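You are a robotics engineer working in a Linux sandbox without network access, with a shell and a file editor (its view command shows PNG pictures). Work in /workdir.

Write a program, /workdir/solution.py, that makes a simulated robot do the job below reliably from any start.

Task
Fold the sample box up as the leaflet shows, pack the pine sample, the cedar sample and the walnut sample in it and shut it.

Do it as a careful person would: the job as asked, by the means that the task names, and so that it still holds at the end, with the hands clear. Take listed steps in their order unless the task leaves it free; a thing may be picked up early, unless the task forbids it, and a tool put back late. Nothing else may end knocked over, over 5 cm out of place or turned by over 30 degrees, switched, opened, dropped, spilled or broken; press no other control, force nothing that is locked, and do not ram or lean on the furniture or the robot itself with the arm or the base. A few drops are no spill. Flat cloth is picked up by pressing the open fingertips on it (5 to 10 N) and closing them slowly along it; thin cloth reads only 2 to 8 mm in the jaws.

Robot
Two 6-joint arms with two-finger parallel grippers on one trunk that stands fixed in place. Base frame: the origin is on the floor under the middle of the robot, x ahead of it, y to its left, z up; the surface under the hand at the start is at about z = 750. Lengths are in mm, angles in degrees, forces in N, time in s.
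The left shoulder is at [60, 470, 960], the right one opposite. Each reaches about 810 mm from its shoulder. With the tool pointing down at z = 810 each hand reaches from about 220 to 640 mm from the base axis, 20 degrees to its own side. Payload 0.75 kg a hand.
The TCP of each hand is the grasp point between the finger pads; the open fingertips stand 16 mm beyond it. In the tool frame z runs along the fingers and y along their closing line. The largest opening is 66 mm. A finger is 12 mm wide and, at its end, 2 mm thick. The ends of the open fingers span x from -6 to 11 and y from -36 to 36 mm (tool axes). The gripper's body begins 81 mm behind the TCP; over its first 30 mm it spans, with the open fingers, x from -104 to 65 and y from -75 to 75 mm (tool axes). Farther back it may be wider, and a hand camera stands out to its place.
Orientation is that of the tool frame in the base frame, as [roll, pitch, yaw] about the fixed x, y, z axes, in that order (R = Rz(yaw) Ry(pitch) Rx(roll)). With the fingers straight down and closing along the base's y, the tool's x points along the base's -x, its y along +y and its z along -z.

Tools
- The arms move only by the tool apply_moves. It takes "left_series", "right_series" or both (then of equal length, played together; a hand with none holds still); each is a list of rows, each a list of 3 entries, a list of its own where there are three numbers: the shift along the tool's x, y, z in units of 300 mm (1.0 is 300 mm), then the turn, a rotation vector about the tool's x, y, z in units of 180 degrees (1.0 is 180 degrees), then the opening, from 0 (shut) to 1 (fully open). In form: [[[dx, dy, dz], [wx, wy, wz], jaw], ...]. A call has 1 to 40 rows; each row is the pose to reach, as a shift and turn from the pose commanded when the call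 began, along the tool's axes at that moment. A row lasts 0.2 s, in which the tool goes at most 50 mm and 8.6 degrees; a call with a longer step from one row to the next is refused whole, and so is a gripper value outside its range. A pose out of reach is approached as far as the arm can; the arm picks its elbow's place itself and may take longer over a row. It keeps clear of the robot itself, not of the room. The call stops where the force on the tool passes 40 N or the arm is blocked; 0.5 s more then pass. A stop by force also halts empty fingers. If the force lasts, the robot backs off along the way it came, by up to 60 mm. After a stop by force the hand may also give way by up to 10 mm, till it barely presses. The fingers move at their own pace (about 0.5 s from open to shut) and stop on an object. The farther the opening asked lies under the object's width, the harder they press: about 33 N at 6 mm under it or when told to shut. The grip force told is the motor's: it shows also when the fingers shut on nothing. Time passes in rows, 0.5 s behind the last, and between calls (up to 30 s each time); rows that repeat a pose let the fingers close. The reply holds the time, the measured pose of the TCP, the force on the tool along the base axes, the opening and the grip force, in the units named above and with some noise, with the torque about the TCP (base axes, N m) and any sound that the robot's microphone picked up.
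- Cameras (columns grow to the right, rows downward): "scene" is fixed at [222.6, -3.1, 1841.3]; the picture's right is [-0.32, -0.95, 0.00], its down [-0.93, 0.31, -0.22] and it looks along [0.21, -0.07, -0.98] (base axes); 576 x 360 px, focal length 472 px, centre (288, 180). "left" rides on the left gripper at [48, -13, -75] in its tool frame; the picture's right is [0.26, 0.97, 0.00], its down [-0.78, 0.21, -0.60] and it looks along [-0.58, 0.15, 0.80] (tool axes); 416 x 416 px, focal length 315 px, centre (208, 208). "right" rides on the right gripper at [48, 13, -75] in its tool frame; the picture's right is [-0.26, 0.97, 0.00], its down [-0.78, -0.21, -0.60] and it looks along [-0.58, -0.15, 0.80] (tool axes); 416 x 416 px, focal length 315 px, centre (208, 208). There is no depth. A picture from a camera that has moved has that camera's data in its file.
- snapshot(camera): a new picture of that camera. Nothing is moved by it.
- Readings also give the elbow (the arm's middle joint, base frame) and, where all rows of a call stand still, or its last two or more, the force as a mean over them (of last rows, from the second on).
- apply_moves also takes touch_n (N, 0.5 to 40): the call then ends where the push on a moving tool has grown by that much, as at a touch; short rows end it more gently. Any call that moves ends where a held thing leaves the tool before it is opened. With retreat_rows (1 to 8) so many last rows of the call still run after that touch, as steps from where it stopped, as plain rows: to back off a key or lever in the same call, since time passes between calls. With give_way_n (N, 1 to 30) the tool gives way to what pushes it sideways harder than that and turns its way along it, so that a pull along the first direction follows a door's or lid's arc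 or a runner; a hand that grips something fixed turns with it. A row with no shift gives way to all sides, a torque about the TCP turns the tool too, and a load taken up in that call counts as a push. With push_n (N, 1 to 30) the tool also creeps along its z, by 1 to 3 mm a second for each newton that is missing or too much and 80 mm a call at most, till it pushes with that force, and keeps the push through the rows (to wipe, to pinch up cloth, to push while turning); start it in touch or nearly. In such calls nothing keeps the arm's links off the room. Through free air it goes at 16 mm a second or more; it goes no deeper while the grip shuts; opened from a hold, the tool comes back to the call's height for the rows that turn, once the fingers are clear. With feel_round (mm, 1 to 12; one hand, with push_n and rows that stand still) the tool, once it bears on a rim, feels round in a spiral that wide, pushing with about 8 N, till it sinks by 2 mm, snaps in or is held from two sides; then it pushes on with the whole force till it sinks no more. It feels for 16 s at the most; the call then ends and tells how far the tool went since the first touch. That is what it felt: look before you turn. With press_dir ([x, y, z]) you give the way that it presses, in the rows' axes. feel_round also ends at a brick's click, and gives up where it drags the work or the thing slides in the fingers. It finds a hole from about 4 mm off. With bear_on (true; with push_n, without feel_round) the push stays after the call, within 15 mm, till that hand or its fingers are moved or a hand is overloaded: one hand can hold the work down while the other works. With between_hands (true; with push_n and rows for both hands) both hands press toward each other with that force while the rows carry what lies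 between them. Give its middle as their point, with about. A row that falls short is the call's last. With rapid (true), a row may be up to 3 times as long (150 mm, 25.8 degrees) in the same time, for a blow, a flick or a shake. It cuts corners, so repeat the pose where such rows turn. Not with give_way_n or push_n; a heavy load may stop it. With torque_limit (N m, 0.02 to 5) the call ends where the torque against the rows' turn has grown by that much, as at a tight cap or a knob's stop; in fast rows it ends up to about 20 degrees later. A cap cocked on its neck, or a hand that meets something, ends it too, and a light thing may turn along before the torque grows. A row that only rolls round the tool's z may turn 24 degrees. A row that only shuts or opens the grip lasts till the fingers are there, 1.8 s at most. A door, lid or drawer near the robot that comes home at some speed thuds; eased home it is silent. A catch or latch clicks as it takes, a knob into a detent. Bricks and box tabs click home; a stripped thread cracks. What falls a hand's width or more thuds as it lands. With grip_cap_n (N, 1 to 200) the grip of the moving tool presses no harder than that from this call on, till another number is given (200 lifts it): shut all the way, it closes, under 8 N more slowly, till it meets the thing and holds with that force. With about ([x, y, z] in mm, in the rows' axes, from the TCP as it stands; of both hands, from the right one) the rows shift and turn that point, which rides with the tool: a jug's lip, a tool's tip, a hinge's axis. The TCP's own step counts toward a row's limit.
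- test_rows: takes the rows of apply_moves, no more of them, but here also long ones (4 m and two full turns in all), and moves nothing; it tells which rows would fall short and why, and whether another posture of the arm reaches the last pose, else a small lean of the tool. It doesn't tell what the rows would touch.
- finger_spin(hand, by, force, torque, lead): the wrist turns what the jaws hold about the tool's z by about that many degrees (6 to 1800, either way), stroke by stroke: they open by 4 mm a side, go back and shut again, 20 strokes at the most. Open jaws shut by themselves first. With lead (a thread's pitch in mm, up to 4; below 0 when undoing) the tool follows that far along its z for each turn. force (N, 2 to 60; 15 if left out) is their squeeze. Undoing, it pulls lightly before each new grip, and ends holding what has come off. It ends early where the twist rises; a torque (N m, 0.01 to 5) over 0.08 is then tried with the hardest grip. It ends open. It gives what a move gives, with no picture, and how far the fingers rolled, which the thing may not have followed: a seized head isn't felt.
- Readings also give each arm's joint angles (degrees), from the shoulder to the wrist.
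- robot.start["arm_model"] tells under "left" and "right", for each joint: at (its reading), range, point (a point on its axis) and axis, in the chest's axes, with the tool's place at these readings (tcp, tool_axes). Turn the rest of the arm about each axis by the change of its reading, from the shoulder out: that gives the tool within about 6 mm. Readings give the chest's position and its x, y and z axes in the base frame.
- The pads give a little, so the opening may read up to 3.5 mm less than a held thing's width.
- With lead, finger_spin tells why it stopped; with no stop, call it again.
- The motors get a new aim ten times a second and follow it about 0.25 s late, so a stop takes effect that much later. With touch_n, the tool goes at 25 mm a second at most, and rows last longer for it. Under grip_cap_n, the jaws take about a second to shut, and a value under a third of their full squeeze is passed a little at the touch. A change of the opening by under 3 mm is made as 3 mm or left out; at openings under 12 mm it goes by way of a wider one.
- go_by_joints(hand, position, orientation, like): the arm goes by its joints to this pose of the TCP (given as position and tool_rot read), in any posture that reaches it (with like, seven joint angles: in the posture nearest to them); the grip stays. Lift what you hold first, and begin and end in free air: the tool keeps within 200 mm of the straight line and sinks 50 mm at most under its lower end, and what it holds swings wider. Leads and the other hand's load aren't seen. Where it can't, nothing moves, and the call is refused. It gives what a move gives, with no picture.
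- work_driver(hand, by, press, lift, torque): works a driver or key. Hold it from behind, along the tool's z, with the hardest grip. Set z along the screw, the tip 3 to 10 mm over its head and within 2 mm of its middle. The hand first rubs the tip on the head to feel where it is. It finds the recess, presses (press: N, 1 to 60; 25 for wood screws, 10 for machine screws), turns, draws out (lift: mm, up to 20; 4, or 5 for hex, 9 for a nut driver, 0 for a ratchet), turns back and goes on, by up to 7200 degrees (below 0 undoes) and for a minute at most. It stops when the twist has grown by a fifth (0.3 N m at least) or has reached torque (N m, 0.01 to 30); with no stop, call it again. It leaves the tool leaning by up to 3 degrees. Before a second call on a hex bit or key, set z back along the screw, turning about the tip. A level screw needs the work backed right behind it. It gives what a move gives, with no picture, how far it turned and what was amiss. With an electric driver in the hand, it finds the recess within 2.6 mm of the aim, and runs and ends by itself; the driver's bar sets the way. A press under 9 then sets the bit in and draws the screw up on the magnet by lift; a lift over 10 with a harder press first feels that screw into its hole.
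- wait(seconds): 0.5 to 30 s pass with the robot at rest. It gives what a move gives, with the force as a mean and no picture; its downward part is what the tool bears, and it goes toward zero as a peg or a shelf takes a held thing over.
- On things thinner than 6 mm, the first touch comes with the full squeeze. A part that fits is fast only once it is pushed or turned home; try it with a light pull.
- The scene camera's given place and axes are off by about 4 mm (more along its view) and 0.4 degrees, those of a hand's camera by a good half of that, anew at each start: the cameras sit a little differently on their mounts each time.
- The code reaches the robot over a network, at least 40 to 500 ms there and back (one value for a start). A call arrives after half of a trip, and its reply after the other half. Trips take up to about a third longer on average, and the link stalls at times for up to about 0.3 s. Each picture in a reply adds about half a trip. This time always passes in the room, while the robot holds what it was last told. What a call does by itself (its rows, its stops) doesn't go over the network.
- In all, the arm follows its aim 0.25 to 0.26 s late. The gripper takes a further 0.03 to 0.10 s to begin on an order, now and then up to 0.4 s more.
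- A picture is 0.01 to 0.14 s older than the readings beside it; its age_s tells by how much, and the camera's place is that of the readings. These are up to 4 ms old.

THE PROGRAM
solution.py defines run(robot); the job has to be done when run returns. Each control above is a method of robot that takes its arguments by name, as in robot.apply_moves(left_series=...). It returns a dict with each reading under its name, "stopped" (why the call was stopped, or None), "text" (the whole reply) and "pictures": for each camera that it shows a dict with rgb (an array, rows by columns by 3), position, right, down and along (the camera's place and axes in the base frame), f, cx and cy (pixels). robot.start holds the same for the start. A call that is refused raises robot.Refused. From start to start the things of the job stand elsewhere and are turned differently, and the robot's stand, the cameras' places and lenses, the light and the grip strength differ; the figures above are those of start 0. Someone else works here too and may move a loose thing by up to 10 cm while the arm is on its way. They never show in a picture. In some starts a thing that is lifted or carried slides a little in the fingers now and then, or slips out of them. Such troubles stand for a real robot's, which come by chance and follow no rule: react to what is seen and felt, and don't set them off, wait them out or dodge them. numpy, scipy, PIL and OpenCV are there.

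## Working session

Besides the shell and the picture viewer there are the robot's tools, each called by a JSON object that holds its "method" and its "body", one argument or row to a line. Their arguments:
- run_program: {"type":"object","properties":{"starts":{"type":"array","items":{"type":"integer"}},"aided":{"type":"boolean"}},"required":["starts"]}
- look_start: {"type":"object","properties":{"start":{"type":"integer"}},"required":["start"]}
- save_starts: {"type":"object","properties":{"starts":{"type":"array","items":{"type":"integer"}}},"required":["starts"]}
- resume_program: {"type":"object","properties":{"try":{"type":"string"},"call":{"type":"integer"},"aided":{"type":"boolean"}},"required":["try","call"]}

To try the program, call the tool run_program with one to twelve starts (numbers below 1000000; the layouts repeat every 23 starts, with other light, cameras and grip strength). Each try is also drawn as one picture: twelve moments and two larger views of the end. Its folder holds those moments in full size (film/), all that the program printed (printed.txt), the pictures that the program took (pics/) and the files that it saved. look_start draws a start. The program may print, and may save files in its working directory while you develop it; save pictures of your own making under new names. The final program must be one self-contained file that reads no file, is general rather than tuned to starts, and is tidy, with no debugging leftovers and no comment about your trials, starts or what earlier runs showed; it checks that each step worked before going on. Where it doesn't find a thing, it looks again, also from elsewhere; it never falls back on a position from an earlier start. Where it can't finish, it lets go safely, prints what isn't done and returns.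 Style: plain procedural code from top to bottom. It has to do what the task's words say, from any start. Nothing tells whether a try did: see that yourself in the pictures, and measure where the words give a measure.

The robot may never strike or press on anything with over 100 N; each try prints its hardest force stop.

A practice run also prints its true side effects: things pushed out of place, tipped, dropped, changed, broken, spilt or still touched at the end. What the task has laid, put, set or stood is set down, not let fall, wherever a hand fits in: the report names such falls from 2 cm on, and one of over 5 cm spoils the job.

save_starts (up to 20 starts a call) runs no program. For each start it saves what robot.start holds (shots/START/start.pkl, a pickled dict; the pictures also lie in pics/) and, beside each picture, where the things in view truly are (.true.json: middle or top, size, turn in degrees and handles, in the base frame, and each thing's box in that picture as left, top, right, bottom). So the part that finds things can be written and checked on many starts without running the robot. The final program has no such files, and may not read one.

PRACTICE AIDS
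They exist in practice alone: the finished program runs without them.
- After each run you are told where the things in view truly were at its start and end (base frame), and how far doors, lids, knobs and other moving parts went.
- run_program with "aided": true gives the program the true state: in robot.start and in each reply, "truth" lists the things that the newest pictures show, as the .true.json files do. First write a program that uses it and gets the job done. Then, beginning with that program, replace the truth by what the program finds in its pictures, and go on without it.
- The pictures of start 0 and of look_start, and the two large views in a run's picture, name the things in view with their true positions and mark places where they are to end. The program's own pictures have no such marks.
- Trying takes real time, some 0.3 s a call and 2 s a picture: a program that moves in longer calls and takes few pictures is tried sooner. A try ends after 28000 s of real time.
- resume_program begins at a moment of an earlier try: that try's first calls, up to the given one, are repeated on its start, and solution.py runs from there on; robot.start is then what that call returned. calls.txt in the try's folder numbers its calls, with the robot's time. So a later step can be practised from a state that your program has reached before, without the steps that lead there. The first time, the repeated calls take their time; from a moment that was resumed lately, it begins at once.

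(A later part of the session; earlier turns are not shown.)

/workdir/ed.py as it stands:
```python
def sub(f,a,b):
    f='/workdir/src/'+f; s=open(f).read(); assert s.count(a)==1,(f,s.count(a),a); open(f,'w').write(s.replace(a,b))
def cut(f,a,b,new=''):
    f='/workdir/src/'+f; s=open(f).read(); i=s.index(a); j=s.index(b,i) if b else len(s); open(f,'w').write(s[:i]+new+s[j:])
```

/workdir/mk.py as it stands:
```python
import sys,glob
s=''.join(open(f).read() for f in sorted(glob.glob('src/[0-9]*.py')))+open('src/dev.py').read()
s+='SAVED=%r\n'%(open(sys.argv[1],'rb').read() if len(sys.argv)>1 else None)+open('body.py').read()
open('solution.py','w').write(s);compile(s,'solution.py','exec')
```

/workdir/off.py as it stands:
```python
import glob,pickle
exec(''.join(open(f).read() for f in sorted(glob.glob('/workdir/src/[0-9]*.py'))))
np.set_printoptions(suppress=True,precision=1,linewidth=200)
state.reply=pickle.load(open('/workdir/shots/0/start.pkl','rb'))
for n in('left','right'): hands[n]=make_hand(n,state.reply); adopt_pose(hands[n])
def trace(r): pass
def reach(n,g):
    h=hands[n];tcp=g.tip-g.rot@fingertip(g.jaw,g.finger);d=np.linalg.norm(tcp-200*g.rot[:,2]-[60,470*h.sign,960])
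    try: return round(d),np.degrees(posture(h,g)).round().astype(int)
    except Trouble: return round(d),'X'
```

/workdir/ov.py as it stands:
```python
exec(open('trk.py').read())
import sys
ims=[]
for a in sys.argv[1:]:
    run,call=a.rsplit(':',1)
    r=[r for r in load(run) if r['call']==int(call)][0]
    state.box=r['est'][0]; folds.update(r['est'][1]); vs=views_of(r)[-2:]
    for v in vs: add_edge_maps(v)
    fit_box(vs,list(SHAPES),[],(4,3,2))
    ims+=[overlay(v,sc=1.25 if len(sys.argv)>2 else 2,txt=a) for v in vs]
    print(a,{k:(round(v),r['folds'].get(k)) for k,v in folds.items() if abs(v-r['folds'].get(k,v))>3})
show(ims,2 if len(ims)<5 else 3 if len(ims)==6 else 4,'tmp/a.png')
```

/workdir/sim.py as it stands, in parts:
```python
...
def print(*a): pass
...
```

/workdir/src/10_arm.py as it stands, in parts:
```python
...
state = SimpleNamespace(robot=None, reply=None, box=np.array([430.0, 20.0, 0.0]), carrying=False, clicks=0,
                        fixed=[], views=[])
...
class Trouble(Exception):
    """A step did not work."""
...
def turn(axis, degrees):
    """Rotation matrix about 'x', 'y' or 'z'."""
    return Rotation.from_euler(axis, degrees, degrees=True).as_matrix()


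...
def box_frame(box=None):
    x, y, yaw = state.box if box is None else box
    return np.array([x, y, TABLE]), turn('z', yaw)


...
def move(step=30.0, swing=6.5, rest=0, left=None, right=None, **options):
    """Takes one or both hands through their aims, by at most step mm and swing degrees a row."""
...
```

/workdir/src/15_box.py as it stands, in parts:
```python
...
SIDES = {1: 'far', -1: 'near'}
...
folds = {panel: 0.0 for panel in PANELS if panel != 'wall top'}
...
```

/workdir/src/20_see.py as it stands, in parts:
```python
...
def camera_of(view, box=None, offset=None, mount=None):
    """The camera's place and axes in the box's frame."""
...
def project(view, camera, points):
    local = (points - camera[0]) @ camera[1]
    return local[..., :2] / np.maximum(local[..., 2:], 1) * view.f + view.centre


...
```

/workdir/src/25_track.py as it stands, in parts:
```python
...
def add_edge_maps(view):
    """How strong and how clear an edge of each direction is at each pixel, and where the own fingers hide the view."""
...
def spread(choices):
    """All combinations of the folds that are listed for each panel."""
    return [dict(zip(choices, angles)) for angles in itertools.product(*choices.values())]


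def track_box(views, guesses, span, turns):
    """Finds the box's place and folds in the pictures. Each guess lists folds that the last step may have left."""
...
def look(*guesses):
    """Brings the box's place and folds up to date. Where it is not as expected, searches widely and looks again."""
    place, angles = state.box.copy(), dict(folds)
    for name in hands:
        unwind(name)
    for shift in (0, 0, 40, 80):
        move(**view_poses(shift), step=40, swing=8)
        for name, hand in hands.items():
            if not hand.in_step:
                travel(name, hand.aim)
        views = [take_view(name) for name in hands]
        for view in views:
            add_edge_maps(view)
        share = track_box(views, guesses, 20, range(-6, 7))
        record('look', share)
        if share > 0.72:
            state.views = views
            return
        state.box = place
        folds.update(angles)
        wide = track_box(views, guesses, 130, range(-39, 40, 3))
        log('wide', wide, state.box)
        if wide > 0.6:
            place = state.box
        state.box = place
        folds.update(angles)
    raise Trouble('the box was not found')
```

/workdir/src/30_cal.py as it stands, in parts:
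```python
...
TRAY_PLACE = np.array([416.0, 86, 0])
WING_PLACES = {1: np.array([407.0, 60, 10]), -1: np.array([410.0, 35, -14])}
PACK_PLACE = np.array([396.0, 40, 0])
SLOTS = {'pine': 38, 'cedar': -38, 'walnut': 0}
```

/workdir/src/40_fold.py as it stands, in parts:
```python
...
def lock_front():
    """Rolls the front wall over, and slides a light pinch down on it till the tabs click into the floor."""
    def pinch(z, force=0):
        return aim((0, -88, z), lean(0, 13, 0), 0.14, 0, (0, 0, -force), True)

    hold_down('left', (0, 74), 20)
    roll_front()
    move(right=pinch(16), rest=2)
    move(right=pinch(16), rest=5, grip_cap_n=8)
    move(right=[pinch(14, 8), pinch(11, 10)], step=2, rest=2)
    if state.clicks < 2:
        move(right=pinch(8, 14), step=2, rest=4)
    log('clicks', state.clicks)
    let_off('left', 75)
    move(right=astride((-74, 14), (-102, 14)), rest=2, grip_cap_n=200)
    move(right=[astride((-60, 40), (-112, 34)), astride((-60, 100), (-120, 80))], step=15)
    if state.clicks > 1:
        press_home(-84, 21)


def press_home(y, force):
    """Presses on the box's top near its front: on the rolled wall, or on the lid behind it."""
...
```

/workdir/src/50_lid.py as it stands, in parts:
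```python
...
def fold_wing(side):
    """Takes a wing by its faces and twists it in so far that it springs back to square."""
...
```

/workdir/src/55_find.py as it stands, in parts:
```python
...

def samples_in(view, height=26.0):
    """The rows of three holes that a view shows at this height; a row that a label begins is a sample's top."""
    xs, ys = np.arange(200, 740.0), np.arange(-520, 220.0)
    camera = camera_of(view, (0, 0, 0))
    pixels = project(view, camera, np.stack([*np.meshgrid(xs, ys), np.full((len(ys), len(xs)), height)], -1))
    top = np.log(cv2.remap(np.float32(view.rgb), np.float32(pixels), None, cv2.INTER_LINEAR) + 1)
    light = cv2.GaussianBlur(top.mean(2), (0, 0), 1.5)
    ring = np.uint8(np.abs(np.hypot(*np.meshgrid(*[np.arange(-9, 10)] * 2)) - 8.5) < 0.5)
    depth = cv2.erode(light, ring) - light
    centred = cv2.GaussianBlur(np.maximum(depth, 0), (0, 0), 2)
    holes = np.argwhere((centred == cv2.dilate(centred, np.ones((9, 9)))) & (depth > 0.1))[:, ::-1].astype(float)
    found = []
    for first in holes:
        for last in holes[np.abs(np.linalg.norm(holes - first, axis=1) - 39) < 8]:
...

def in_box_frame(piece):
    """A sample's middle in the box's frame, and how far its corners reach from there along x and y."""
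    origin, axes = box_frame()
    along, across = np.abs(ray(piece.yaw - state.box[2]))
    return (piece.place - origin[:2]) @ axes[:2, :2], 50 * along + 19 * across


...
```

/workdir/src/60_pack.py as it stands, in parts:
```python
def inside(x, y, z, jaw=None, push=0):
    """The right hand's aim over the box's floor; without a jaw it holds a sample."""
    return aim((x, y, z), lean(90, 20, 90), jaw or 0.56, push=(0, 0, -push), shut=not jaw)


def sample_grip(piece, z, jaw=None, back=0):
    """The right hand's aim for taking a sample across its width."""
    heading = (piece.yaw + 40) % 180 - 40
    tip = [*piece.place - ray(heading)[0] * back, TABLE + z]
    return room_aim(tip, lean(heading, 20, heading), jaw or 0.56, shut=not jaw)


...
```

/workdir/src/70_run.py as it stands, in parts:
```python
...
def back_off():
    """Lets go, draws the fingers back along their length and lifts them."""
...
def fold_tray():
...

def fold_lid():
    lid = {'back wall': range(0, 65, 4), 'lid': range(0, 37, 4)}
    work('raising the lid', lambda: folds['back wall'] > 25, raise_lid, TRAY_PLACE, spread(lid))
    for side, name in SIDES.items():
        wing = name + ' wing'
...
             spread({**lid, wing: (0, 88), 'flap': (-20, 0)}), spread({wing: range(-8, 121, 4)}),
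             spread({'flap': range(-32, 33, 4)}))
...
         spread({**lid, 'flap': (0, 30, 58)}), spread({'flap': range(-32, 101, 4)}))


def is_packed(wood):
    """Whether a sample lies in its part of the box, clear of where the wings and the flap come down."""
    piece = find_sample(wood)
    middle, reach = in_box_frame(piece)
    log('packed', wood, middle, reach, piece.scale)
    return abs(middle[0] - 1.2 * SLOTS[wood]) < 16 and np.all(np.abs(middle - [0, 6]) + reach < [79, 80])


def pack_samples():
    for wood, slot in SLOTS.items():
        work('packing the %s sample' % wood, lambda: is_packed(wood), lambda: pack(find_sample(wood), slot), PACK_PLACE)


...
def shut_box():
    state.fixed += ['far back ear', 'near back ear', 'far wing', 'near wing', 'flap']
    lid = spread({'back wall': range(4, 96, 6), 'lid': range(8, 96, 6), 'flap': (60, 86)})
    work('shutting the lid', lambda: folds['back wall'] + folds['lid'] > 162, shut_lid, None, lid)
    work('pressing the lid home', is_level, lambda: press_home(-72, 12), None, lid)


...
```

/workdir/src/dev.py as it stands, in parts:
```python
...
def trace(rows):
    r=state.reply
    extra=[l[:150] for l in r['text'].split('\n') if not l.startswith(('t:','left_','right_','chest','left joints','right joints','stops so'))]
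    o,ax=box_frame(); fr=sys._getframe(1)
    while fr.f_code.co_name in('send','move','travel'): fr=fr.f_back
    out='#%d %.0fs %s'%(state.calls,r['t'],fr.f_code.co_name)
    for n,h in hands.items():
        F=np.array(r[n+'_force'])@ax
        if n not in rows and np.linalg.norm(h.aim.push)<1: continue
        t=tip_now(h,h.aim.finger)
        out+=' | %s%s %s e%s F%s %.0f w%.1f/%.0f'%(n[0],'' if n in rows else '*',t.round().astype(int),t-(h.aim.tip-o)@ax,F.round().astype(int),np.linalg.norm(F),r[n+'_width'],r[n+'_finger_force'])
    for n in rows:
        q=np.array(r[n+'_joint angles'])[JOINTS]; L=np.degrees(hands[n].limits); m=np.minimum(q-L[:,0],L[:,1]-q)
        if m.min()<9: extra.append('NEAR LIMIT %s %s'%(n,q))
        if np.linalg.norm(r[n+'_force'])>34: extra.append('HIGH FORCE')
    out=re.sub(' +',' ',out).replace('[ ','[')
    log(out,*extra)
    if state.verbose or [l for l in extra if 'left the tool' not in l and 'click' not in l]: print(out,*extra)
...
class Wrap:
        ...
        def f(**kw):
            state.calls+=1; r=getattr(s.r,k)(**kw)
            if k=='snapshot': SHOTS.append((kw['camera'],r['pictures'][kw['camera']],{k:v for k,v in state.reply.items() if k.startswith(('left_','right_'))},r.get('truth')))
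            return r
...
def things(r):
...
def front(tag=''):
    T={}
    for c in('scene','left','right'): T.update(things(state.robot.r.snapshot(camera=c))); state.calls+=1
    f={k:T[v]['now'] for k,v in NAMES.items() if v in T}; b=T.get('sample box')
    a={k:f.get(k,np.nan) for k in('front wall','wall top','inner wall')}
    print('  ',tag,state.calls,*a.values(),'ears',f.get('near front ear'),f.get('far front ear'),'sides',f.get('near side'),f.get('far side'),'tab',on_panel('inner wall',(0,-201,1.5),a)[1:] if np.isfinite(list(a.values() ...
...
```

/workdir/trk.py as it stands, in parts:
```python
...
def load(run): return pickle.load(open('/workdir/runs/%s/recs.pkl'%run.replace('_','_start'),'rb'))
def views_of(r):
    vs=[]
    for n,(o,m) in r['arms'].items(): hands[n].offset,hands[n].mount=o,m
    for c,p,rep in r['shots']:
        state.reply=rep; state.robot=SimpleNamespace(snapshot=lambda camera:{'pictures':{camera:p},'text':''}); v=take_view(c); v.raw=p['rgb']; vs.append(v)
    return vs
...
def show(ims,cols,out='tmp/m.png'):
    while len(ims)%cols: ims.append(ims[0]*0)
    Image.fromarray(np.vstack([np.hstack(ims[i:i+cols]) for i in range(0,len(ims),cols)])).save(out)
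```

```bash
cd /workdir && sed -i "s/if m.min()<9:/if (m+[0,5.5,0,0,2,0]).min()<9:/" src/dev.py; for s in 305 306 307; do grep "^== \|^level\|^clicks" runs/080_start$s/log.txt | cut -c4-90 | tr '\n' '|' | sed 's/  */ /g'; echo; done; grep -n "lock_front\|roll_front" runs/080_start306/log.txt | sed 's/l\*[^|]*|//' | cut -c1-130 | head -14
```

```text
30 0.93 487,-5,12 |39 rtfs 0.93 457,38,8 |48 rtfs 0.93 430,76,4 |57 rtfs 0.93 422,82,2 |66 rtfs 0.93 420,82,1 |88 rtfs 0.92 418,84,2 fs=96 ffe=-45 fbe=-43|108 rtns 0.92 417,83,3 ns=96 nfe=-45 nbe=-43|126 ftnbe 0.91 414,82,3 ns=86 nfe=-22 nbe=89|142 ftfbe 0.91 412,81,3 fs=92 ffe=-24 fbe=94|161 ftnfe 0.91 411,80,3 nfe=94|178 ftffe 0.90 410,80,2 ffe=93|200 rtfw 0.89 409,80,2 fw=46 iw=17|cks 2|226 ltfw 0.84 410,83,2 fs=89 ffe=101(90) nfe=81(90) fw=81(89) iw=93(90)|244 rtl 0.91 410,81,2 ns=90 ffe=90 nfe=90 nbe=93 fw=90 iw=90 bw=42 l=17|257 ftfw 0.89 403,60,10 nbe=90|278 ftfw 0.90 403,61,11 f=-15 fw=86|291 ftnw 0.91 409,35,-14 f=-18|314 ftnw 0.91 409,36,-14 bw=36 f=-24(-20) nw=89|328 ftf 0.91 397,39,-0 f=-27(-20)|353 ftf 0.90 398,40,-0 bw=-2(7) l=28(15) f=41(59)|382 ftf 0.91 397,39,-1 bw=-1(7) l=28(15) f=47(62)|406 ptps 0.91 397,39,-1 bw=-1(7) l=28(15) f=45(62)|435 ptcs 0.91 398,39,-1 bw=-1(7) l=29(15) f=44(62)|466 ptws 0.90 398,38,-1 bw=-1(7) l=29(15) f=43(62)|485 stl 0.91 399,41,-1 fbe=95(90) bw=91(88) l=89(93) f=86|el 0.9359762 0.0|
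30 0.93 470,43,8 |39 rtfs 0.94 433,77,4 |48 rtfs 0.94 421,82,2 |70 rtfs 0.93 417,86,3 fs=96 ffe=-44 fbe=-42|90 rtns 0.93 416,83,3 ns=95 nfe=-45 nbe=-43|111 ftnbe 0.91 416,84,4 ns=85 nfe=-23 nbe=93|120 ftfbe 0.91 418,82,1 |137 ftfbe 0.91 421,83,1 fs=91 ffe=-22 fbe=93|159 ftnfe 0.91 419,83,1 nfe=90|176 ftffe 0.90 419,84,1 ffe=98|198 rtfw 0.88 418,84,0 fw=48 iw=10(16)|cks 0|221 ltfw 0.83 420,88,1 ffe=102(90) nfe=100(90) fw=81(90) iw=71(90)|cks 2|244 ltfw 0.86 420,90,1 ns=89 ffe=114 nfe=126 fw=89 iw=71(90)|266 rtl 0.92 419,90,1 ffe=90 nfe=90 nbe=96 iw=90 bw=42 l=18|279 ftfw 0.90 406,61,10 |301 ftfw 0.91 406,63,10 l=14 f=-19 fw=88|314 ftnw 0.92 408,37,-14 bw=38|336 ftnw 0.92 409,39,-13 f=-23 nw=89|352 ftf 0.92 396,42,-0 |375 ftf 0.92 396,44,-0 bw=5 l=18(15) f=53(58)|401 ptps 0.91 396,43,-0 l=22(15) f=49(58)|424 ptcs 0.91 396,43,-0 l=22(15) f=48(58)|457 ptws 0.90 396,43,-0 l=22(15) f=48(58)|476 stl 0.84 396,45,-0 bw=88 l=99(94) f=86|el 0.945583 -1.5|
30 0.94 453,24,0 |39 rtfs 0.93 431,75,1 |48 rtfs 0.94 420,83,1 |69 rtfs 0.92 417,83,2 fs=97 ffe=-45 fbe=-43|89 rtns 0.91 415,79,2 ns=93 nfe=-44 nbe=-42|107 ftnbe 0.91 415,79,3 ns=85 nfe=-21 nbe=92|127 ftfbe 0.90 417,80,3 fs=91 ffe=-23 fbe=91|148 ftnfe 0.90 418,81,2 nfe=92|164 ftffe 0.90 417,84,2 ffe=98|186 rtfw 0.89 417,84,2 fw=45 iw=17|cks 2|214 ltfw 0.86 418,88,3 ffe=98(90) nfe=77(90) fw=89 iw=68(90)|233 rtl 0.90 417,88,3 ns=90 ffe=90 nfe=90 iw=90 bw=41 l=17|246 ftfw 0.90 404,61,10 |266 ftfw 0.90 402,61,11 f=-22 fw=89|281 ftnw 0.91 409,35,-14 bw=37|302 ftnw 0.91 408,37,-14 bw=31 nw=89|315 ftf 0.91 396,39,-0 |339 ftf 0.91 396,40,-1 bw=3(8) l=22(15) f=51(59)|364 ptps 0.90 396,40,-1 l=22(15) f=52(59)|390 ptcs 0.90 396,40,-1 l=23(15) f=51(59)|413 ptws 0.90 397,40,-1 l=22(15) f=50(59)|432 stl 0.87 401,43,-0 bw=88 l=96(92) f=86|el 0.9326087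 0.0|
175:#202 396s roll_front |  r [-1 -172 69] e[-1.3 0.1 -0.6] F[2 0 3] 4 w65.9/0
176:#203 400s roll_front |  r [1 -78 71] e[1.2 -4. -1.2] F[-9 -11 3] 15 w65.7/0
177:#204 401s roll_front |  r [3 -64 56] e[3.4 -1.4 2.3] F[-5 -7 8] 12 w65.9/0
178:#205 402s roll_front |  r [2 -62 46] e[2.4 -1.3 1.5] F[-6 -8 6] 11 w47.7/1
179:#206 405s roll_front |  r [-3 -60 13] e[-2.6 3.4 3.7] F[-11 -16 4] 20 w36.9/1 NEAR LIMIT right [ 57.9  64.2  37.4 -13.1  74.7 
180:#207 408s roll_front |  r [0 -81 13] e[0.4 -1.2 1.8] F[9 13 -1] 15 w14.8/0 stopped in row 7 (right hand): the held thing left 
181:#208 409s roll_front | l [-4 77 5] e[0. 1.2 -0.3] F[0 -1 18] 18 w0.0/26 | r [0 -82 16] e[0.2 -1.5 4.9] F[-5 -6 -1] 8 w15.0/0 N
182:#209 410s lock_front |  r [0 -88 17] e[0.4 -0.1 0.7] F[10 15 -3] 18 w8.2/33
183:#210 412s lock_front |  r [0 -88 17] e[0.1 -0.2 0.9] F[1 2 -4] 5 w8.7/8
184:#211 414s lock_front |  r [-3 -89 4] e[-3.4 -0.9 -6.7] F[-2 -3 7] 8 w9.3/7
185:#212 416s lock_front |  r [-4 -89 3] e[-4. -0.8 -4.8] F[4 6 8] 11 w8.9/6
188:#214 420s lock_front | r [-2 -79 9] e[-2.1 -4.7 -5.2] F[0 0 -6] 6 w27.9/0
189:#215 422s lock_front | r [1 -63 97] e[1.1 -2.9 -2.8] F[11 11 -2] 16 w61.0/0
197:#225 440s roll_front |  r [0 -114 94] e[-0.4 -1.8 -1.1] F[-7 -5 4] 9 w63.8/0
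```

```bash
cd /workdir && cat > body.py <<'E'
def job():
    front('before')
    press_home(-84,21)
    front('after'); print(state.clicks)
E
python3 mk.py runs/080_start306/state_221.pkl; python3 ov.py 080_305:353 080_305:382
```

```text
Traceback (most recent call last):
  File "/workdir/ov.py", line 7, in <module>
    state.box=r['est'][0]; folds.update(r['est'][1]); vs=views_of(r)[-2:]
                                                         ~~~~~~~~^^^
  File "<string>", line 10, in views_of
  File "<string>", line 400, in take_view
TypeError: 'str' object is not callable
```

{"method": "resume_program", "body": {
  "try": "080_start306",
  "call": 221,
  "aided": true
}}

```text
start 306: the program ran to its end; ended at 449 s after 14 calls; force stops 0; side effects: none; picture: runs/081_start306/film.png
truly, at the start (base frame, mm): sample box middle [474.0, 46.0, 751.0], turned 8.0 degrees; pine sample middle [334.0, -297.0, 763.0], turned -104.0 degrees; sample box inside top [474.0, 48.0, 753.0], turned 8.0 degrees; cedar sample middle [439.0, -285.0, 763.0], turned -111.0 degrees; walnut sample middle [590.0, -323.0, 763.0], turned -52.0 degrees; sample box left side middle [363.0, 30.0, 751.0], turned to 0.0 degrees (shut 90.0, open 0.0); sample box left front ear middle [381.0, -86.0, 751.0], turned to -0.0 degrees (shut 90.0, open 0.0); sample box left back ear middle [346.0, 145.0, 751.0], turned to 0.0 degrees (shut 90.0, open 0.0); sample box front wall middle [491.0, -70.0, 751.0], turned to -0.0 degrees (shut 90.0, open 0.0); sample box back wall middle [457.0, 162.0, 751.0], turned to -0.0 degrees (shut 90.0, open 0.0); sample box wall top middle [496.0, -98.0, 751.0], turned to -0.0 degrees (shut 90.0, open 0.0); sample box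 inner wall middle [500.0, -126.0, 751.0], turned to 0.0 degrees (shut 90.0, open 0.0); sample box right side middle [585.0, 63.0, 751.0], turned to 0.0 degrees (shut 90.0, open 0.0); sample box left lid wing middle [339.0, 261.0, 751.0], turned to 0.0 degrees (shut 90.0, open 0.0); sample box right front ear middle [602.0, -54.0, 751.0], turned to -0.0 degrees (shut 90.0, open 0.0); sample box right back ear middle [568.0, 178.0, 751.0], turned to 0.0 degrees (shut 90.0, open 0.0)
truly, at the end (base frame, mm): sample box middle [424.0, 89.0, 752.0], turned 2.0 degrees; pine sample middle [334.0, -297.0, 763.0], turned -104.0 degrees; sample box inside top [424.0, 91.0, 753.0], turned 2.0 degrees; cedar sample middle [439.0, -285.0, 763.0], turned -111.0 degrees; walnut sample middle [590.0, -323.0, 763.0], turned -52.0 degrees; sample box wall top middle [427.0, 1.0, 803.0], turned to 88.4 degrees (shut 90.0, open 0.0); sample box inner wall middle [427.0, 4.0, 778.0], turned to 90.8 degrees (shut 90.0, open 0.0); sample box front wall middle [427.0, -3.0, 777.0], turned to 89.4 degrees (shut 90.0, open 0.0); sample box left side middle [338.0, 87.0, 777.0], turned to 90.0 degrees (shut 90.0, open 0.0); sample box right side middle [511.0, 92.0, 777.0], turned to 90.3 degrees (shut 90.0, open 0.0); sample box left back ear middle [364.0, 173.0, 777.0], turned to 94.7 degrees (shut 90.0, open 0.0); sample box right back ear middle [480.0, 177.0, 777.0], turned to 94.2 degrees (shut 90.0, open 0.0); sample box back wall middle [421.0, 206.0, 752.0], turned to -0.1 degrees (shut 90.0, open 0.0); sample box lid middle [417.0, 318.0, 751.0], turned to 0.1 degrees (shut 90.0, open 0.0); sample box right lid wing middle [519.0, 325.0, 752.0], turned to 0.4 degrees (shut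 90.0, open 0.0); leaflet middle [736.0, 59.0, 883.0], turned -88.0 degrees
truly, parts that move: sample box left side turns from 90 (shut) to 0 (open) degrees: 0 at the start, 0 to 161 on the way, 90 at the end; sample box left front ear turns from 90 (shut) to 0 (open) degrees: -0 at the start, -78.8 to 148.3 on the way, 89.6 at the end; sample box left back ear turns from 90 (shut) to 0 (open) degrees: 0 at the start, -78.7 to 160.7 on the way, 94.7 at the end; sample box front wall turns from 90 (shut) to 0 (open) degrees: -0 at the start, -0.1 to 90.8 on the way, 89.4 at the end; sample box back wall turns from 90 (shut) to 0 (open) degrees: -0 at the start, -0.5 to 3.5 on the way, -0.1 at the end; sample box wall top turns from 90 (shut) to 0 (open) degrees: -0 at the start, -0 to 96.4 on the way, 88.4 at the end; sample box inner wall turns from 90 (shut) to 0 (open) degrees: 0 at the start, 0 to 112.4 on the way, 90.8 at the end; sample box right side turns from 90 (shut) to 0 (open) degrees: 0 at the start, 0 to 160.7 on the way, 90.3 at the end
   before 224 89.6 79.2 99.9 ears 89.6 89.6 sides None 90.3 tab [-83.9   2.5] moved [ 0.1 -2.2  0.8]
   after 235 89.4 88.4 90.8 ears None None sides 90.0 90.3 tab [-83.9   1.4] moved [ 0.1 -2.2  0.8]
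2
```

View /workdir/tmp/a.png

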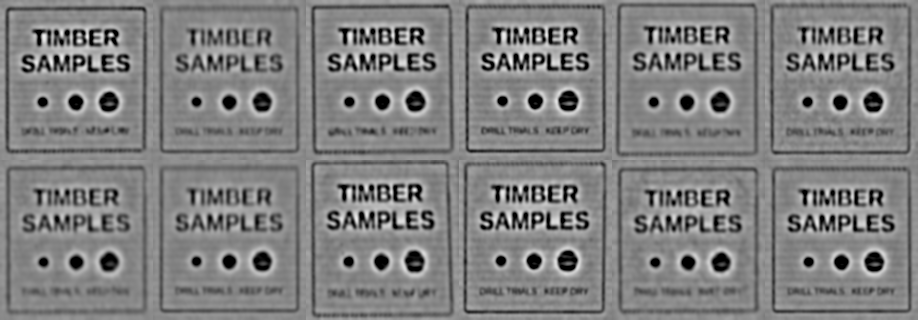

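```bash
cd /workdir && cat > tmp/e.py <<'E'
from ed import *
sub('40_fold.py','''    if state.clicks > 1:
        press_home(-84, 21)
''','''    press_home(-84, 21)
''')
sub('40_fold.py','''    if state.clicks < 2:
        move(right=pinch(8, 14), step=2, rest=4)
''','')
sub('40_fold.py','''"""Rolls the front wall over, and slides a light pinch down on it till the tabs click into the floor."""''','''"""Rolls the front wall over, draws the tabs into their slots with a light pinch, and presses them home."""''')
E
python3 tmp/e.py; sed -i 's/run,call=/run,num=/; s/int(call)/int(num)/' ov.py; python3 ov.py 080_305:353 080_307:339
```

```text
080_305:353 {'back wall': (-2, np.float64(6.6)), 'lid': (28, 14.6), 'flap': (41, 58.8)}
080_307:339 {'back wall': (3, np.float64(8.0)), 'lid': (22, 15.0), 'flap': (51, 59.2)}
```

View /workdir/tmp/a.png

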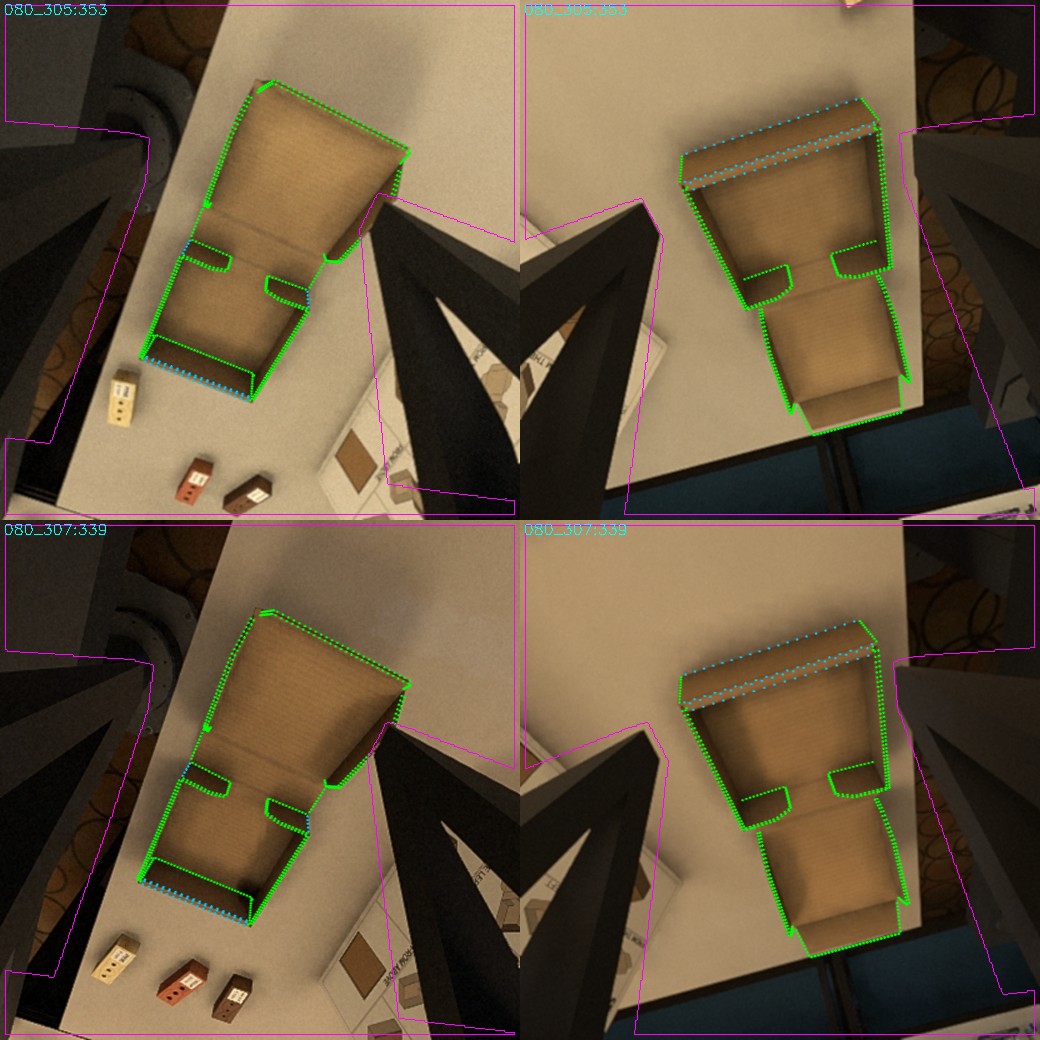

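```bash
cd /workdir && cat > tmp/e.py <<'E'
from ed import *
cut('70_run.py','def fold_lid():','def is_packed','''def fold_lid():
    wall = {'back wall': range(0, 65, 3)}
    work('raising the lid', lambda: folds['back wall'] > 25, raise_lid, TRAY_PLACE,
         spread({**wall, 'lid': range(0, 37, 4)}))
    state.fixed.append('lid')
    for side, name in SIDES.items():
        wing = name + ' wing'
        work('folding the ' + wing, lambda: folds[wing] > 82, lambda: fold_wing(side), WING_PLACES[side],
             spread({**wall, wing: (0, 88), 'flap': (-20, 0)}), spread({wing: range(-8, 121, 4)}),
             spread({'flap': range(-32, 33, 4)}))
    work('folding the flap', lambda: folds['flap'] > 42, fold_flap, PACK_PLACE,
         spread({**wall, 'flap': (-20, 0, 30, 58)}), spread({'flap': range(-32, 101, 4)}))


''')
sub('70_run.py','''    state.fixed += ['far back ear', 'near back ear', 'far wing', 'near wing', 'flap']
''','''    state.fixed = [panel for panel in folds if panel not in ('back wall', 'lid')]
''')
E
python3 tmp/e.py; cat > tmp/b6.py <<'E'
exec(open('trk.py').read())
import sys
G={}
def work(what,done,step,place,*g): G[what]=(g,list(state.fixed))
fold_tray(); fold_lid(); pack_samples(); shut_box()
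ab=lambda k:''.join(w[0] for w in k.split())
for run in sys.argv[1].split(','):
    R=[r for r in load(run) if r['tag']=='look']; on=False; out=[]
    for p,r in zip(R,R[1:]):
        step=r['step']
        if step=='raising the lid' and not on: on=True; folds.update(p['est'][1]); folds.update(dict.fromkeys(G[step][1],90.))
        if not on or 'shut' in step: continue
        state.box=r['est'][0].copy()+[3,-3,1]; g,state.fixed=G[step]
        vs=views_of(r)[-2:]
        for v in vs: add_edge_maps(v)
        s=track_box(vs,g,20,range(-6,7)); f=r['folds']
        out.append('%s %.2f '%(ab(step),s)+' '.join('%s=%d(%d)'%(ab(k),round(folds[k]),round(f[k])) for k in folds if abs(folds[k]-f.get(k,folds[k]))>3.5))
    print(run,' | '.join(out))
E
python3 tmp/b6.py 080_305,080_306,080_307,078_300
```

```text
080_305 rtl 0.91  | ftfw 0.90  | ftfw 0.90  | ftnw 0.91 iw=90(94) | ftnw 0.91 iw=90(94) f=-24(-20) | ftf 0.91 iw=90(95) f=-28(-20) | ftf 0.91  | ftf 0.91 f=56(62) | ptps 0.91 f=55(62) | ptcs 0.91 f=53(62) | ptws 0.90 f=52(62)
080_306 rtl 0.92  | ftfw 0.90 iw=90(94) | ftfw 0.91 iw=90(95) | ftnw 0.92 iw=90(96) | ftnw 0.92 iw=90(96) | ftf 0.92 iw=90(97) f=-26(-21) | ftf 0.92  | ptps 0.91  | ptcs 0.91  | ptws 0.90 
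080_307 rtl 0.90  | ftfw 0.90  | ftfw 0.90 iw=90(94) | ftnw 0.91 iw=90(94) | ftnw 0.91 iw=90(95) f=-18(-23) | ftf 0.91 iw=90(95) | ftf 0.90 f=55(59) | ptps 0.90  | ptcs 0.90 f=55(59) | ptws 0.90 f=54(59)
078_300 rtl 0.91  | ftfw 0.90  | ftfw 0.90  | ftnw 0.89 iw=90(94) nw=69(89) | ftf 0.92  | ptps 0.91 f=54(59) | ptps 0.91 f=55(59) | ptcs 0.91 f=54(59) | ptws 0.90 f=50(59)
```

```bash
cd /workdir && cat > tmp/b7.py <<'E'
exec(open('trk.py').read())
import sys
G={}
def work(what,done,step,place,*g): G[what]=(g,list(state.fixed))
fold_tray(); fold_lid(); pack_samples_=None
for w in SLOTS: G['packing the %s sample'%w]=((),list(state.fixed))
shut_box(); G['']=((),[])
rng=np.random.default_rng(1)
ab=lambda k:''.join(w[0] for w in k.split())
for run in sys.argv[1].split(','):
    R=[r for r in load(run) if r['tag']=='look']; out=[]
    for r in R[::2]:
        step=r['step']; g,state.fixed=G[step]
        vs=views_of(r)[-2:]
        for v in vs: add_edge_maps(v)
        a=rng.uniform(0,6.3); d=np.r_[np.array([np.cos(a),np.sin(a)])*rng.uniform(25,100),rng.uniform(-20,20)]
        place=r['est'][0]+d; res=[]
        t=time.time()
        for span,turns in((20,range(-6,7)),(130,range(-39,40,3)),(20,range(-6,7))):
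            state.box=place.copy(); folds.update(r['est'][1])
            s=track_box(vs,g,span,turns); res.append(round(s,2))
            if span==130 and s>.6: place=state.box
        out.append('%s %s %s'%(ab(step),np.array(res)*100,(state.box-r['est'][0]).round()))
    print(run,' | '.join(out).replace('. ',' ').replace('.]',']'),time.time()-t)
E
python3 tmp/b7.py 080_305,080_307
```

```text
080_305  [38 93 93] [-0 -0  0] | rtfs [44 93 93] [-0 -0  0] | rtfs [61 93 93] [-0  0  0] | rtns [31 92 92] [ 0 -0 -0] | ftfbe [45 91 91] [-0 -0  0] | ftffe [90 90 90] [-0 -0 -0] | ltfw [50 90 90] [ 0 -1  0] | ftfw [46 89 89] [ 0 -0 -0] | ftnw [46 91 91] [-0  0  0] | ftf [53 91 91] [-0  0 -0] | ftf [65 89 89] [ 0 -0  0] | ptcs [41 91 91] [0 0 0] | stl [57 86 91] [-0  0  0] 9.969784021377563
080_307  [39 94 94] [-0  0 -0] | rtfs [45 94 94] [0 0 0] | rtns [53 91 91] [-0  0  0] | ftfbe [27 90 90] [-0  0  0] | ftffe [45 90 90] [ 0 -0 -0] | ltfw [53 89 89] [ 0 -0  0] | ftfw [33 90 90] [ 0 -0 -0] | ftnw [91 91 91] [-0 -0 -0] | ftf [46 91 90] [ 0 -0 -0] | ptps [52 90 90] [-0  0  0] | ptws [80 90 90] [ 0 -0 -0] 6.474459886550903
```

```bash
cd /workdir && cat > tmp/e.py <<'E'
from ed import *
sub('25_track.py','for shift in (0, 0, 40, 80):','for shift, needed in ((0, 0.82), (0, 0.72), (40, 0.72), (80, 0.72)):')
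sub('25_track.py','if share > 0.72:','if share > needed:')
E
python3 tmp/e.py; cat > tmp/drop.py <<'E'
def job():
    state.verbose=False
    state.fixed.append('lid'); folds.update({'back wall':8,'lid':15,'flap':59})
    real=held_offset; drops=dict(DROPS)
    def hook(piece):
        r=real(piece)
        if piece.wood in drops:
            slot=SLOTS[piece.wood]; dx,y=drops.pop(piece.wood)
            clear = in_box_frame(piece)[0][1] < -190
            move(right=[inside(slot, -170, 84) if clear else sample_grip(piece, 84), inside(slot+dx, y, 84)], step=20)
            state.carrying=False
            move(right=inside(slot+dx,y,84,0.7),rest=3)
            T=things(state.robot.snapshot(camera='right')); T.update(things(state.robot.snapshot(camera='scene')))
            t=T.get(piece.wood+' sample'); print('dropped',t and (t['centre'],t['yaw'],t['tilt']))
            raise Trouble('dropped')
        return r
    globals()['held_offset']=hook
    try: pack_samples()
    except Trouble as t: print('STOP',t); back_off()
    print(state.samples)
E
(echo "DROPS={'pine':(0,-70),'cedar':(0,-100),'walnut':(0,0)}"; cat tmp/drop.py) > body.py; python3 mk.py runs/080_start307/state_339.pkl
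```

```text
(no output)
```

{"method": "resume_program", "body": {
  "try": "080_start307",
  "call": 339,
  "aided": true
}}

```text
start 307: the program ran to its end; ended at 855 s after 42 calls; force stops 0; side effects: pine sample was let fall 3 cm into its place; picture: runs/082_start307/film.png
truly, at the start (base frame, mm): sample box middle [452.0, 20.0, 751.0], turned 0.0 degrees; pine sample middle [316.0, -282.0, 763.0], turned -103.0 degrees; sample box inside top [452.0, 22.0, 753.0], turned 0.0 degrees; cedar sample middle [440.0, -281.0, 763.0], turned -108.0 degrees; walnut sample middle [534.0, -278.0, 763.0], turned -90.0 degrees; sample box inner wall middle [451.0, -154.0, 751.0], turned to 0.0 degrees (shut 90.0, open 0.0); sample box left side middle [340.0, 21.0, 751.0], turned to 0.0 degrees (shut 90.0, open 0.0); sample box wall top middle [451.0, -126.0, 751.0], turned to -0.0 degrees (shut 90.0, open 0.0); sample box left back ear middle [340.0, 137.0, 751.0], turned to 0.0 degrees (shut 90.0, open 0.0); sample box front wall middle [451.0, -97.0, 751.0], turned to -0.0 degrees (shut 90.0, open 0.0); sample box left front ear middle [339.0, -97.0, 751.0], turned to -0.0 degrees (shut 90.0, open 0.0); sample box back wall middle [452.0, 137.0, 751.0], turned to -0.0 degrees (shut 90.0, open 0.0); sample box right front ear middle [563.0, -98.0, 751.0], turned to -0.0 degrees (shut 90.0, open 0.0); sample box left lid wing middle [351.0, 253.0, 751.0], turned to 0.0 degrees (shut 90.0, open 0.0); sample box lid middle [453.0, 249.0, 751.0], turned to 0.0 degrees (shut 90.0, open 0.0); sample box right side middle [564.0, 19.0, 751.0], turned to 0.0 degrees (shut 90.0, open 0.0)
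truly, at the end (base frame, mm): sample box middle [396.0, 35.0, 751.0], turned -1.0 degrees; pine sample middle [434.0, -21.0, 795.0], turned -91.0 degrees; sample box inside top [396.0, 37.0, 753.0], turned -1.0 degrees; cedar sample middle [440.0, -281.0, 763.0], turned -108.0 degrees; walnut sample middle [534.0, -278.0, 763.0], turned -90.0 degrees; sample box left side middle [309.0, 37.0, 777.0], turned to 89.9 degrees (shut 90.0, open 0.0); sample box wall top middle [394.0, -54.0, 803.0], turned to 89.1 degrees (shut 90.0, open 0.0); sample box inner wall middle [394.0, -50.0, 777.0], turned to 90.1 degrees (shut 90.0, open 0.0); sample box front wall middle [394.0, -57.0, 777.0], turned to 89.4 degrees (shut 90.0, open 0.0); sample box left back ear middle [340.0, 122.0, 777.0], turned to 93.6 degrees (shut 90.0, open 0.0); sample box lid flap middle [402.0, 339.0, 847.0], turned to 59.2 degrees (shut 90.0, open 0.0); sample box left lid wing middle [318.0, 254.0, 812.0], turned to 89.0 degrees (shut 90.0, open 0.0); sample box right side middle [482.0, 33.0, 777.0], turned to 89.9 degrees (shut 90.0, open 0.0); sample box back wall middle [398.0, 152.0, 755.0], turned to 7.9 degrees (shut 90.0, open 0.0); sample box right back ear middle [456.0, 121.0, 777.0], turned to 92.0 degrees (shut 90.0, open 0.0); sample box lid middle [400.0, 257.0, 792.0], turned to 15.0 degrees (shut 90.0, open 0.0)
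truly, parts that move: sample box inner wall turns from 90 (shut) to 0 (open) degrees: 0 at the start, 0 to 109.8 on the way, 90.1 at the end; sample box left side turns from 90 (shut) to 0 (open) degrees: 0 at the start, 0 to 161.2 on the way, 89.9 at the end; sample box wall top turns from 90 (shut) to 0 (open) degrees: -0 at the start, -0 to 96.6 on the way, 89.1 at the end; sample box left back ear turns from 90 (shut) to 0 (open) degrees: 0 at the start, -78.8 to 159.2 on the way, 93.6 at the end; sample box front wall turns from 90 (shut) to 0 (open) degrees: -0 at the start, -0.1 to 91.1 on the way, 89.4 at the end; sample box left front ear turns from 90 (shut) to 0 (open) degrees: -0 at the start, -78.9 to 152 on the way, 89.6 at the end; sample box back wall turns from 90 (shut) to 0 (open) degrees: -0 at the start, -0.2 to 41.5 on the way, 7.9 at the end; sample box right front ear turns from 90 (shut) to 0 (open) degrees: -0 at the start, -78.9 to 164.1 on the way, 89.6 at the end
dropped ([434.0, -21.0, 795.0], -91.0, 41)
packing the pine sample: dropped
STOP the pine sample was not found
{'pine': array([434., -21., 795., -91.,  41.]), 'cedar': array([ 440., -281.,  763., -108.,    0.]), 'walnut': array([ 534., -278.,  763.,  -90.,    0.])}
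```

```bash
cd /workdir && for r in 073_start202 074_start203; do grep -n "take_sample\| pack \|^held\|^close\|back_off" runs/$r/log.txt | grep -B6 -A3 -m1 "back_off" | cut -c1-230; echo; done; grep -h "^held" runs/07[2348]*/log.txt runs/080*/log.txt | awk '{gsub(/[\[\]]/," "); if ($2*$2+$3*$3>25 || $5*$5>25) print}' | head -20
```

```text
198:#224 427s back_off | l [-71 -85 55] e[0.2 0. 0.1] F[1 -1 0] 2 w0.0/21 | r* [0 -89 6] e[0.4 -1.5 -2.7] F[7 8 10] 15 w8.9/8 left hand out of reach, approached as far as the arm can: row 1 (row 1: the arm would meet the other arm
199:#225 428s back_off | l [-71 -85 55] e[0. 0. 0.] F[1 -1 0] 2 w0.0/22 | r* [0 -89 6] e[0.4 -1.5 -2.7] F[7 7 9] 13 w8.9/8 left hand out of reach, approached as far as the arm can: row 1 (row 1: the arm would meet the other arm; s
200:#226 428s back_off | l [-70 -85 55] e[0.1 0.3 0.1] F[-1 4 0] 4 w0.0/21 | r* [0 -89 6] e[0.4 -1.5 -2.7] F[6 7 9] 13 w8.9/8 left hand out of reach, approached as far as the arm can: row 1 (row 1: the arm would meet the other arm
201:#227 430s back_off | r [-1 -91 4] e[-1.1 -1.8 -2.5] F[6 8 1] 11 w25.3/0

146:#169 345s back_off | l [86 46 16] e[-2. 0.6 -6.5] F[-3 1 -2] 3 w15.3/0
147:#170 348s back_off | l [90 67 130] e[1.1 -0.8 -1. ] F[1 -1 -5] 5 w15.3/0
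148:#171 350s back_off | r [90 -121 19] e[-1.6 -3.2 -13.6] F[3 2 2] 5 w52.8/0
149:#172 352s back_off | r [101 -145 125] e[0.2 -3.5 -15. ] F[9 4 -3] 10 w52.8/0

held  2.1 3.1  1.0532892682205002 -361.1059587522885
held  0.7 2.9  1.0539465470789886 -361.5937238289441
held  1.8 3.4  1.0989796325169 -358.7301044938366
held  1.6 3.1  1.079268244968941 -360.1284996301288
held  -0.4 -1.2  0.9736842105263158 -360.0
held  -0.8 -1.   1.0 -358.7313186028324
held  -1.3  3.4  1.035719402850233 -359.3489396197705
held  0.1 2.3  1.0266531159542718 -359.1302643248888
held  -0.5 -0.   1.0 -360.0
held  0.3 0.1  1.0 -360.5990650392746
held  0.6 1.1  0.9768795364879256 -358.64486870897787
held  0.  1.6  0.9740397643853551 -359.05090734029665
held  2.  4.6  1.0320353447961883 -359.50377980637364
held  2. 9.  1.1055763967157899 -359.11859890771825
held  1.4 5.2  1.0686284475919448 -357.7257767792709
held  1.4 5.6  1.0789473684210527 -360.4825264393212
held  -0.2 -2.1  0.9832390364352317 -359.59989631155634
held   0.4 -1.2  1.0003462004604322 -358.97509068054626
held  3. 5.  1.041054760255394 -358.92414937920876
held  1.7 5.2  1.0529604749338186 -359.34910460548633
```

```bash
cd /workdir && for r in 073_start202 074_start203; do grep  "take_sample\| pack \|^held\|^close\|back_off" runs/$r/log.txt | awk '/take_sample/{on=1} on' | grep -B5 -m1 "back_off" | cut -c1-260; echo; done; grep -h "^held" runs/07[2348]*/log.txt runs/080*/log.txt | awk '{gsub(/[\[\]]/," "); if ($2*$2+$3*$3>40) print}' | head; cat > tmp/w.py <<'E'
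exec(open('trk.py').read())
for run in ('073_202','074_203'):
    for r in load(run):
        if 'pack' in r['step']: print(run,r['call'],r['tag'],r['step'][12:17],{k[0]:v.round().astype(int).tolist() for k,v in r['samples'].items() if k in r['step']})
E
python3 tmp/w.py
```

```text
#447 823s take_sample | r [-92 -297 14] e[-2.2 0.2 -1.1] F[1 1 4] 5 w57.0/0
#448 825s take_sample | r [-89 -297 15] e[0.9 -0.2 -0.4] F[-3 -2 0] 4 w37.0/28
#449 826s pack | r [-88 -296 54] e[1.4 0.9 1.5] F[-1 2 -6] 6 w37.0/28
held [0.7 2. ] 1.0263157894736843 -358.492564241225
#451 828s pack | r [-28 -236 66] e[-66.4 -240.4 -18.2] F[-2 -1 -1] 3 w0.0/22 stopped in row 5 (right hand): the held thing left the tool; the commanded pose is now the measured one
#452 830s back_off | r [-29 -236 64] e[-0.2 0. -2.2] F[-6 -3 2] 7 w16.0/0

#385 808s take_sample | r [44 -352 13] e[1.6 -0. -1.8] F[-2 1 4] 4 w57.0/0
#386 810s take_sample | r [42 -354 14] e[-0.2 -1.4 -1.4] F[7 2 1] 8 w36.9/22
#387 812s pack | r [43 -354 50] e[0.4 -1.5 -1.7] F[0 -1 -6] 6 w36.9/22
held [1.6 3.3] 1.0529604749338186 -360.07533957461027
#389 815s pack | r [15 -291 59] e[52.5 -294.9 -24.6] F[-1 -1 0] 1 w0.0/17 stopped in row 4 (right hand): the held thing left the tool; the commanded pose is now the measured one
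#390 816s back_off | r [14 -290 58] e[-0.4 0.6 -1. ] F[-4 -3 4] 6 w12.9/0

held  2. 9.  1.1055763967157899 -359.11859890771825
held  2.7 6.2  1.0917088690890284 -360.63268841235544
held  1.3 6.2  1.079268244968941 -361.23672801527385
073_202 442 look pine  {'p': [316, -256, 763, -90, 0]}
073_202 445 close pine  {'p': [316, -256, 763, -90, 0]}
073_202 450 held pine  {'p': [319, -254, 803, -90, 0]}
073_202 457 look pine  {'p': [353, -216, 763, -75, 0]}
073_202 463 close pine  {'p': [353, -216, 763, -75, 0]}
073_202 468 held pine  {'p': [354, -215, 802, -75, 0]}
073_202 470 held pine  {'p': [440, 48, 833, -88, 0]}
073_202 483 look pine  {'p': [441, 47, 766, -88, 0]}
073_202 487 close cedar {'c': [536, -317, 763, -87, 0]}
073_202 492 held cedar {'c': [538, -317, 800, -87, 0]}
073_202 494 held cedar {'c': [364, 45, 831, -89, 1]}
073_202 503 look cedar {'c': [363, 46, 766, -89, 0]}
073_202 514 close walnu {'w': [613, -306, 763, -107, 0]}
073_202 523 held walnu {'w': [613, -307, 795, -107, 1]}
073_202 525 held walnu {'w': [401, 46, 829, -89, 1]}
073_202 536 look walnu {'w': [402, 48, 766, -89, 0]}
074_203 357 look pine  {'p': [372, -276, 763, -93, 0]}
074_203 360 close pine  {'p': [372, -276, 763, -93, 0]}
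074_203 366 held pine  {'p': [373, -275, 800, -93, 0]}
074_203 368 held pine  {'p': [429, 45, 833, -89, 1]}
074_203 378 look pine  {'p': [432, 43, 766, -90, 0]}
074_203 381 close cedar {'c': [440, -309, 763, -89, 0]}
074_203 388 held cedar {'c': [442, -310, 801, -88, 0]}
074_203 395 look cedar {'c': [426, -285, 763, -98, 0]}
074_203 397 close cedar {'c': [426, -285, 763, -98, 0]}
074_203 404 held cedar {'c': [424, -284, 802, -98, 0]}
074_203 406 held cedar {'c': [356, 46, 835, -90, 0]}
074_203 418 look cedar {'c': [355, 45, 766, -90, 0]}
074_203 427 close walnu {'w': [577, -273, 763, -76, 0]}
074_203 434 held walnu {'w': [577, -273, 798, -76, 0]}
074_203 436 held walnu {'w': [393, 43, 833, -89, 1]}
074_203 448 look walnu {'w': [392, 43, 766, -89, 0]}
```

```bash
cd /workdir && cat > tmp/e.py <<'E'
from ed import *
sub('55_find.py','''def samples_in(view, height=26.0):
    """The rows of three holes that a view shows at this height; a row that a label begins is a sample's top."""
    xs, ys = np.arange(200, 740.0), np.arange(-520, 220.0)
    camera = camera_of(view, (0, 0, 0))
    pixels = project(view, camera, np.stack([*np.meshgrid(xs, ys), np.full((len(ys), len(xs)), height)], -1))
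''','''def samples_in(view, height, frame=None):
    """The rows of three holes that a view shows at this height; a row that a label begins is a sample's top.

    The height is taken from the table, or from the plane of a frame that is given in the box's frame.
    """
    xs, ys = (np.arange(-120, 120.0),) * 2 if frame else (np.arange(200, 740.0), np.arange(-520, 220.0))
    grid = np.stack([*np.meshgrid(xs, ys), np.full((len(ys), len(xs)), height)], -1)
    if frame:
        pixels = project(view, camera_of(view), frame[0] + grid @ frame[1].T)
    else:
        pixels = project(view, camera_of(view, (0, 0, 0)), grid)
''')
sub('55_find.py','''def in_box_frame(piece):''','''def sample_on_wall(wood):
    """The middle, in the box's frame, of a sample that leans or rests on the front wall; None if it doesn't."""
    for pitch, edge, lowest, highest in ((-42, -83, 0, 52), (42, -93, -52, 0), (0, -88, -10, 10)):
        origin, axes = np.array([0, edge, 53.0]), turn('x', pitch)
        for view in state.views:
            for piece in samples_in(view, 26, (origin, axes)):
                log('wall', pitch, view.hand.name, piece.wood, piece.labelled, piece.place, piece.yaw, piece.scale)
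                if piece.labelled and piece.wood == wood and lowest < piece.place[1] < highest:
                    return origin + axes @ [*piece.place, 13]
    return None


def in_box_frame(piece):''')
E
python3 tmp/e.py; cat > tmp/w.py <<'E'
exec(open('trk.py').read())
log=print
import sys
ims=[]
for run in sys.argv[1].split(','):
  for r in load(run):
    if r['tag']=='look' and 'pack' in r['step']:
        state.box=r['est'][0]; state.views=views_of(r)[-2:]; w=r['step'].split()[2]
        t=r['samples'].get(w); o,ax=box_frame(r['box'])
        print(run,r['call'],w,sample_on_wall(w),'true',None if t is None else ((t[:3]-o)@ax,t[4]))
        ims+=[v.raw for v in state.views]
show(ims[-6:],2,'tmp/a.png')
E
python3 tmp/w.py 082_307,080_307
```

```text
Traceback (most recent call last):
  File "/workdir/tmp/w.py", line 8, in <module>
    state.box=r['est'][0]; state.views=views_of(r)[-2:]; w=r['step'].split()[2]
                                       ~~~~~~~~^^^
  File "<string>", line 10, in views_of
  File "<string>", line 399, in take_view
KeyError: 'scene'
```

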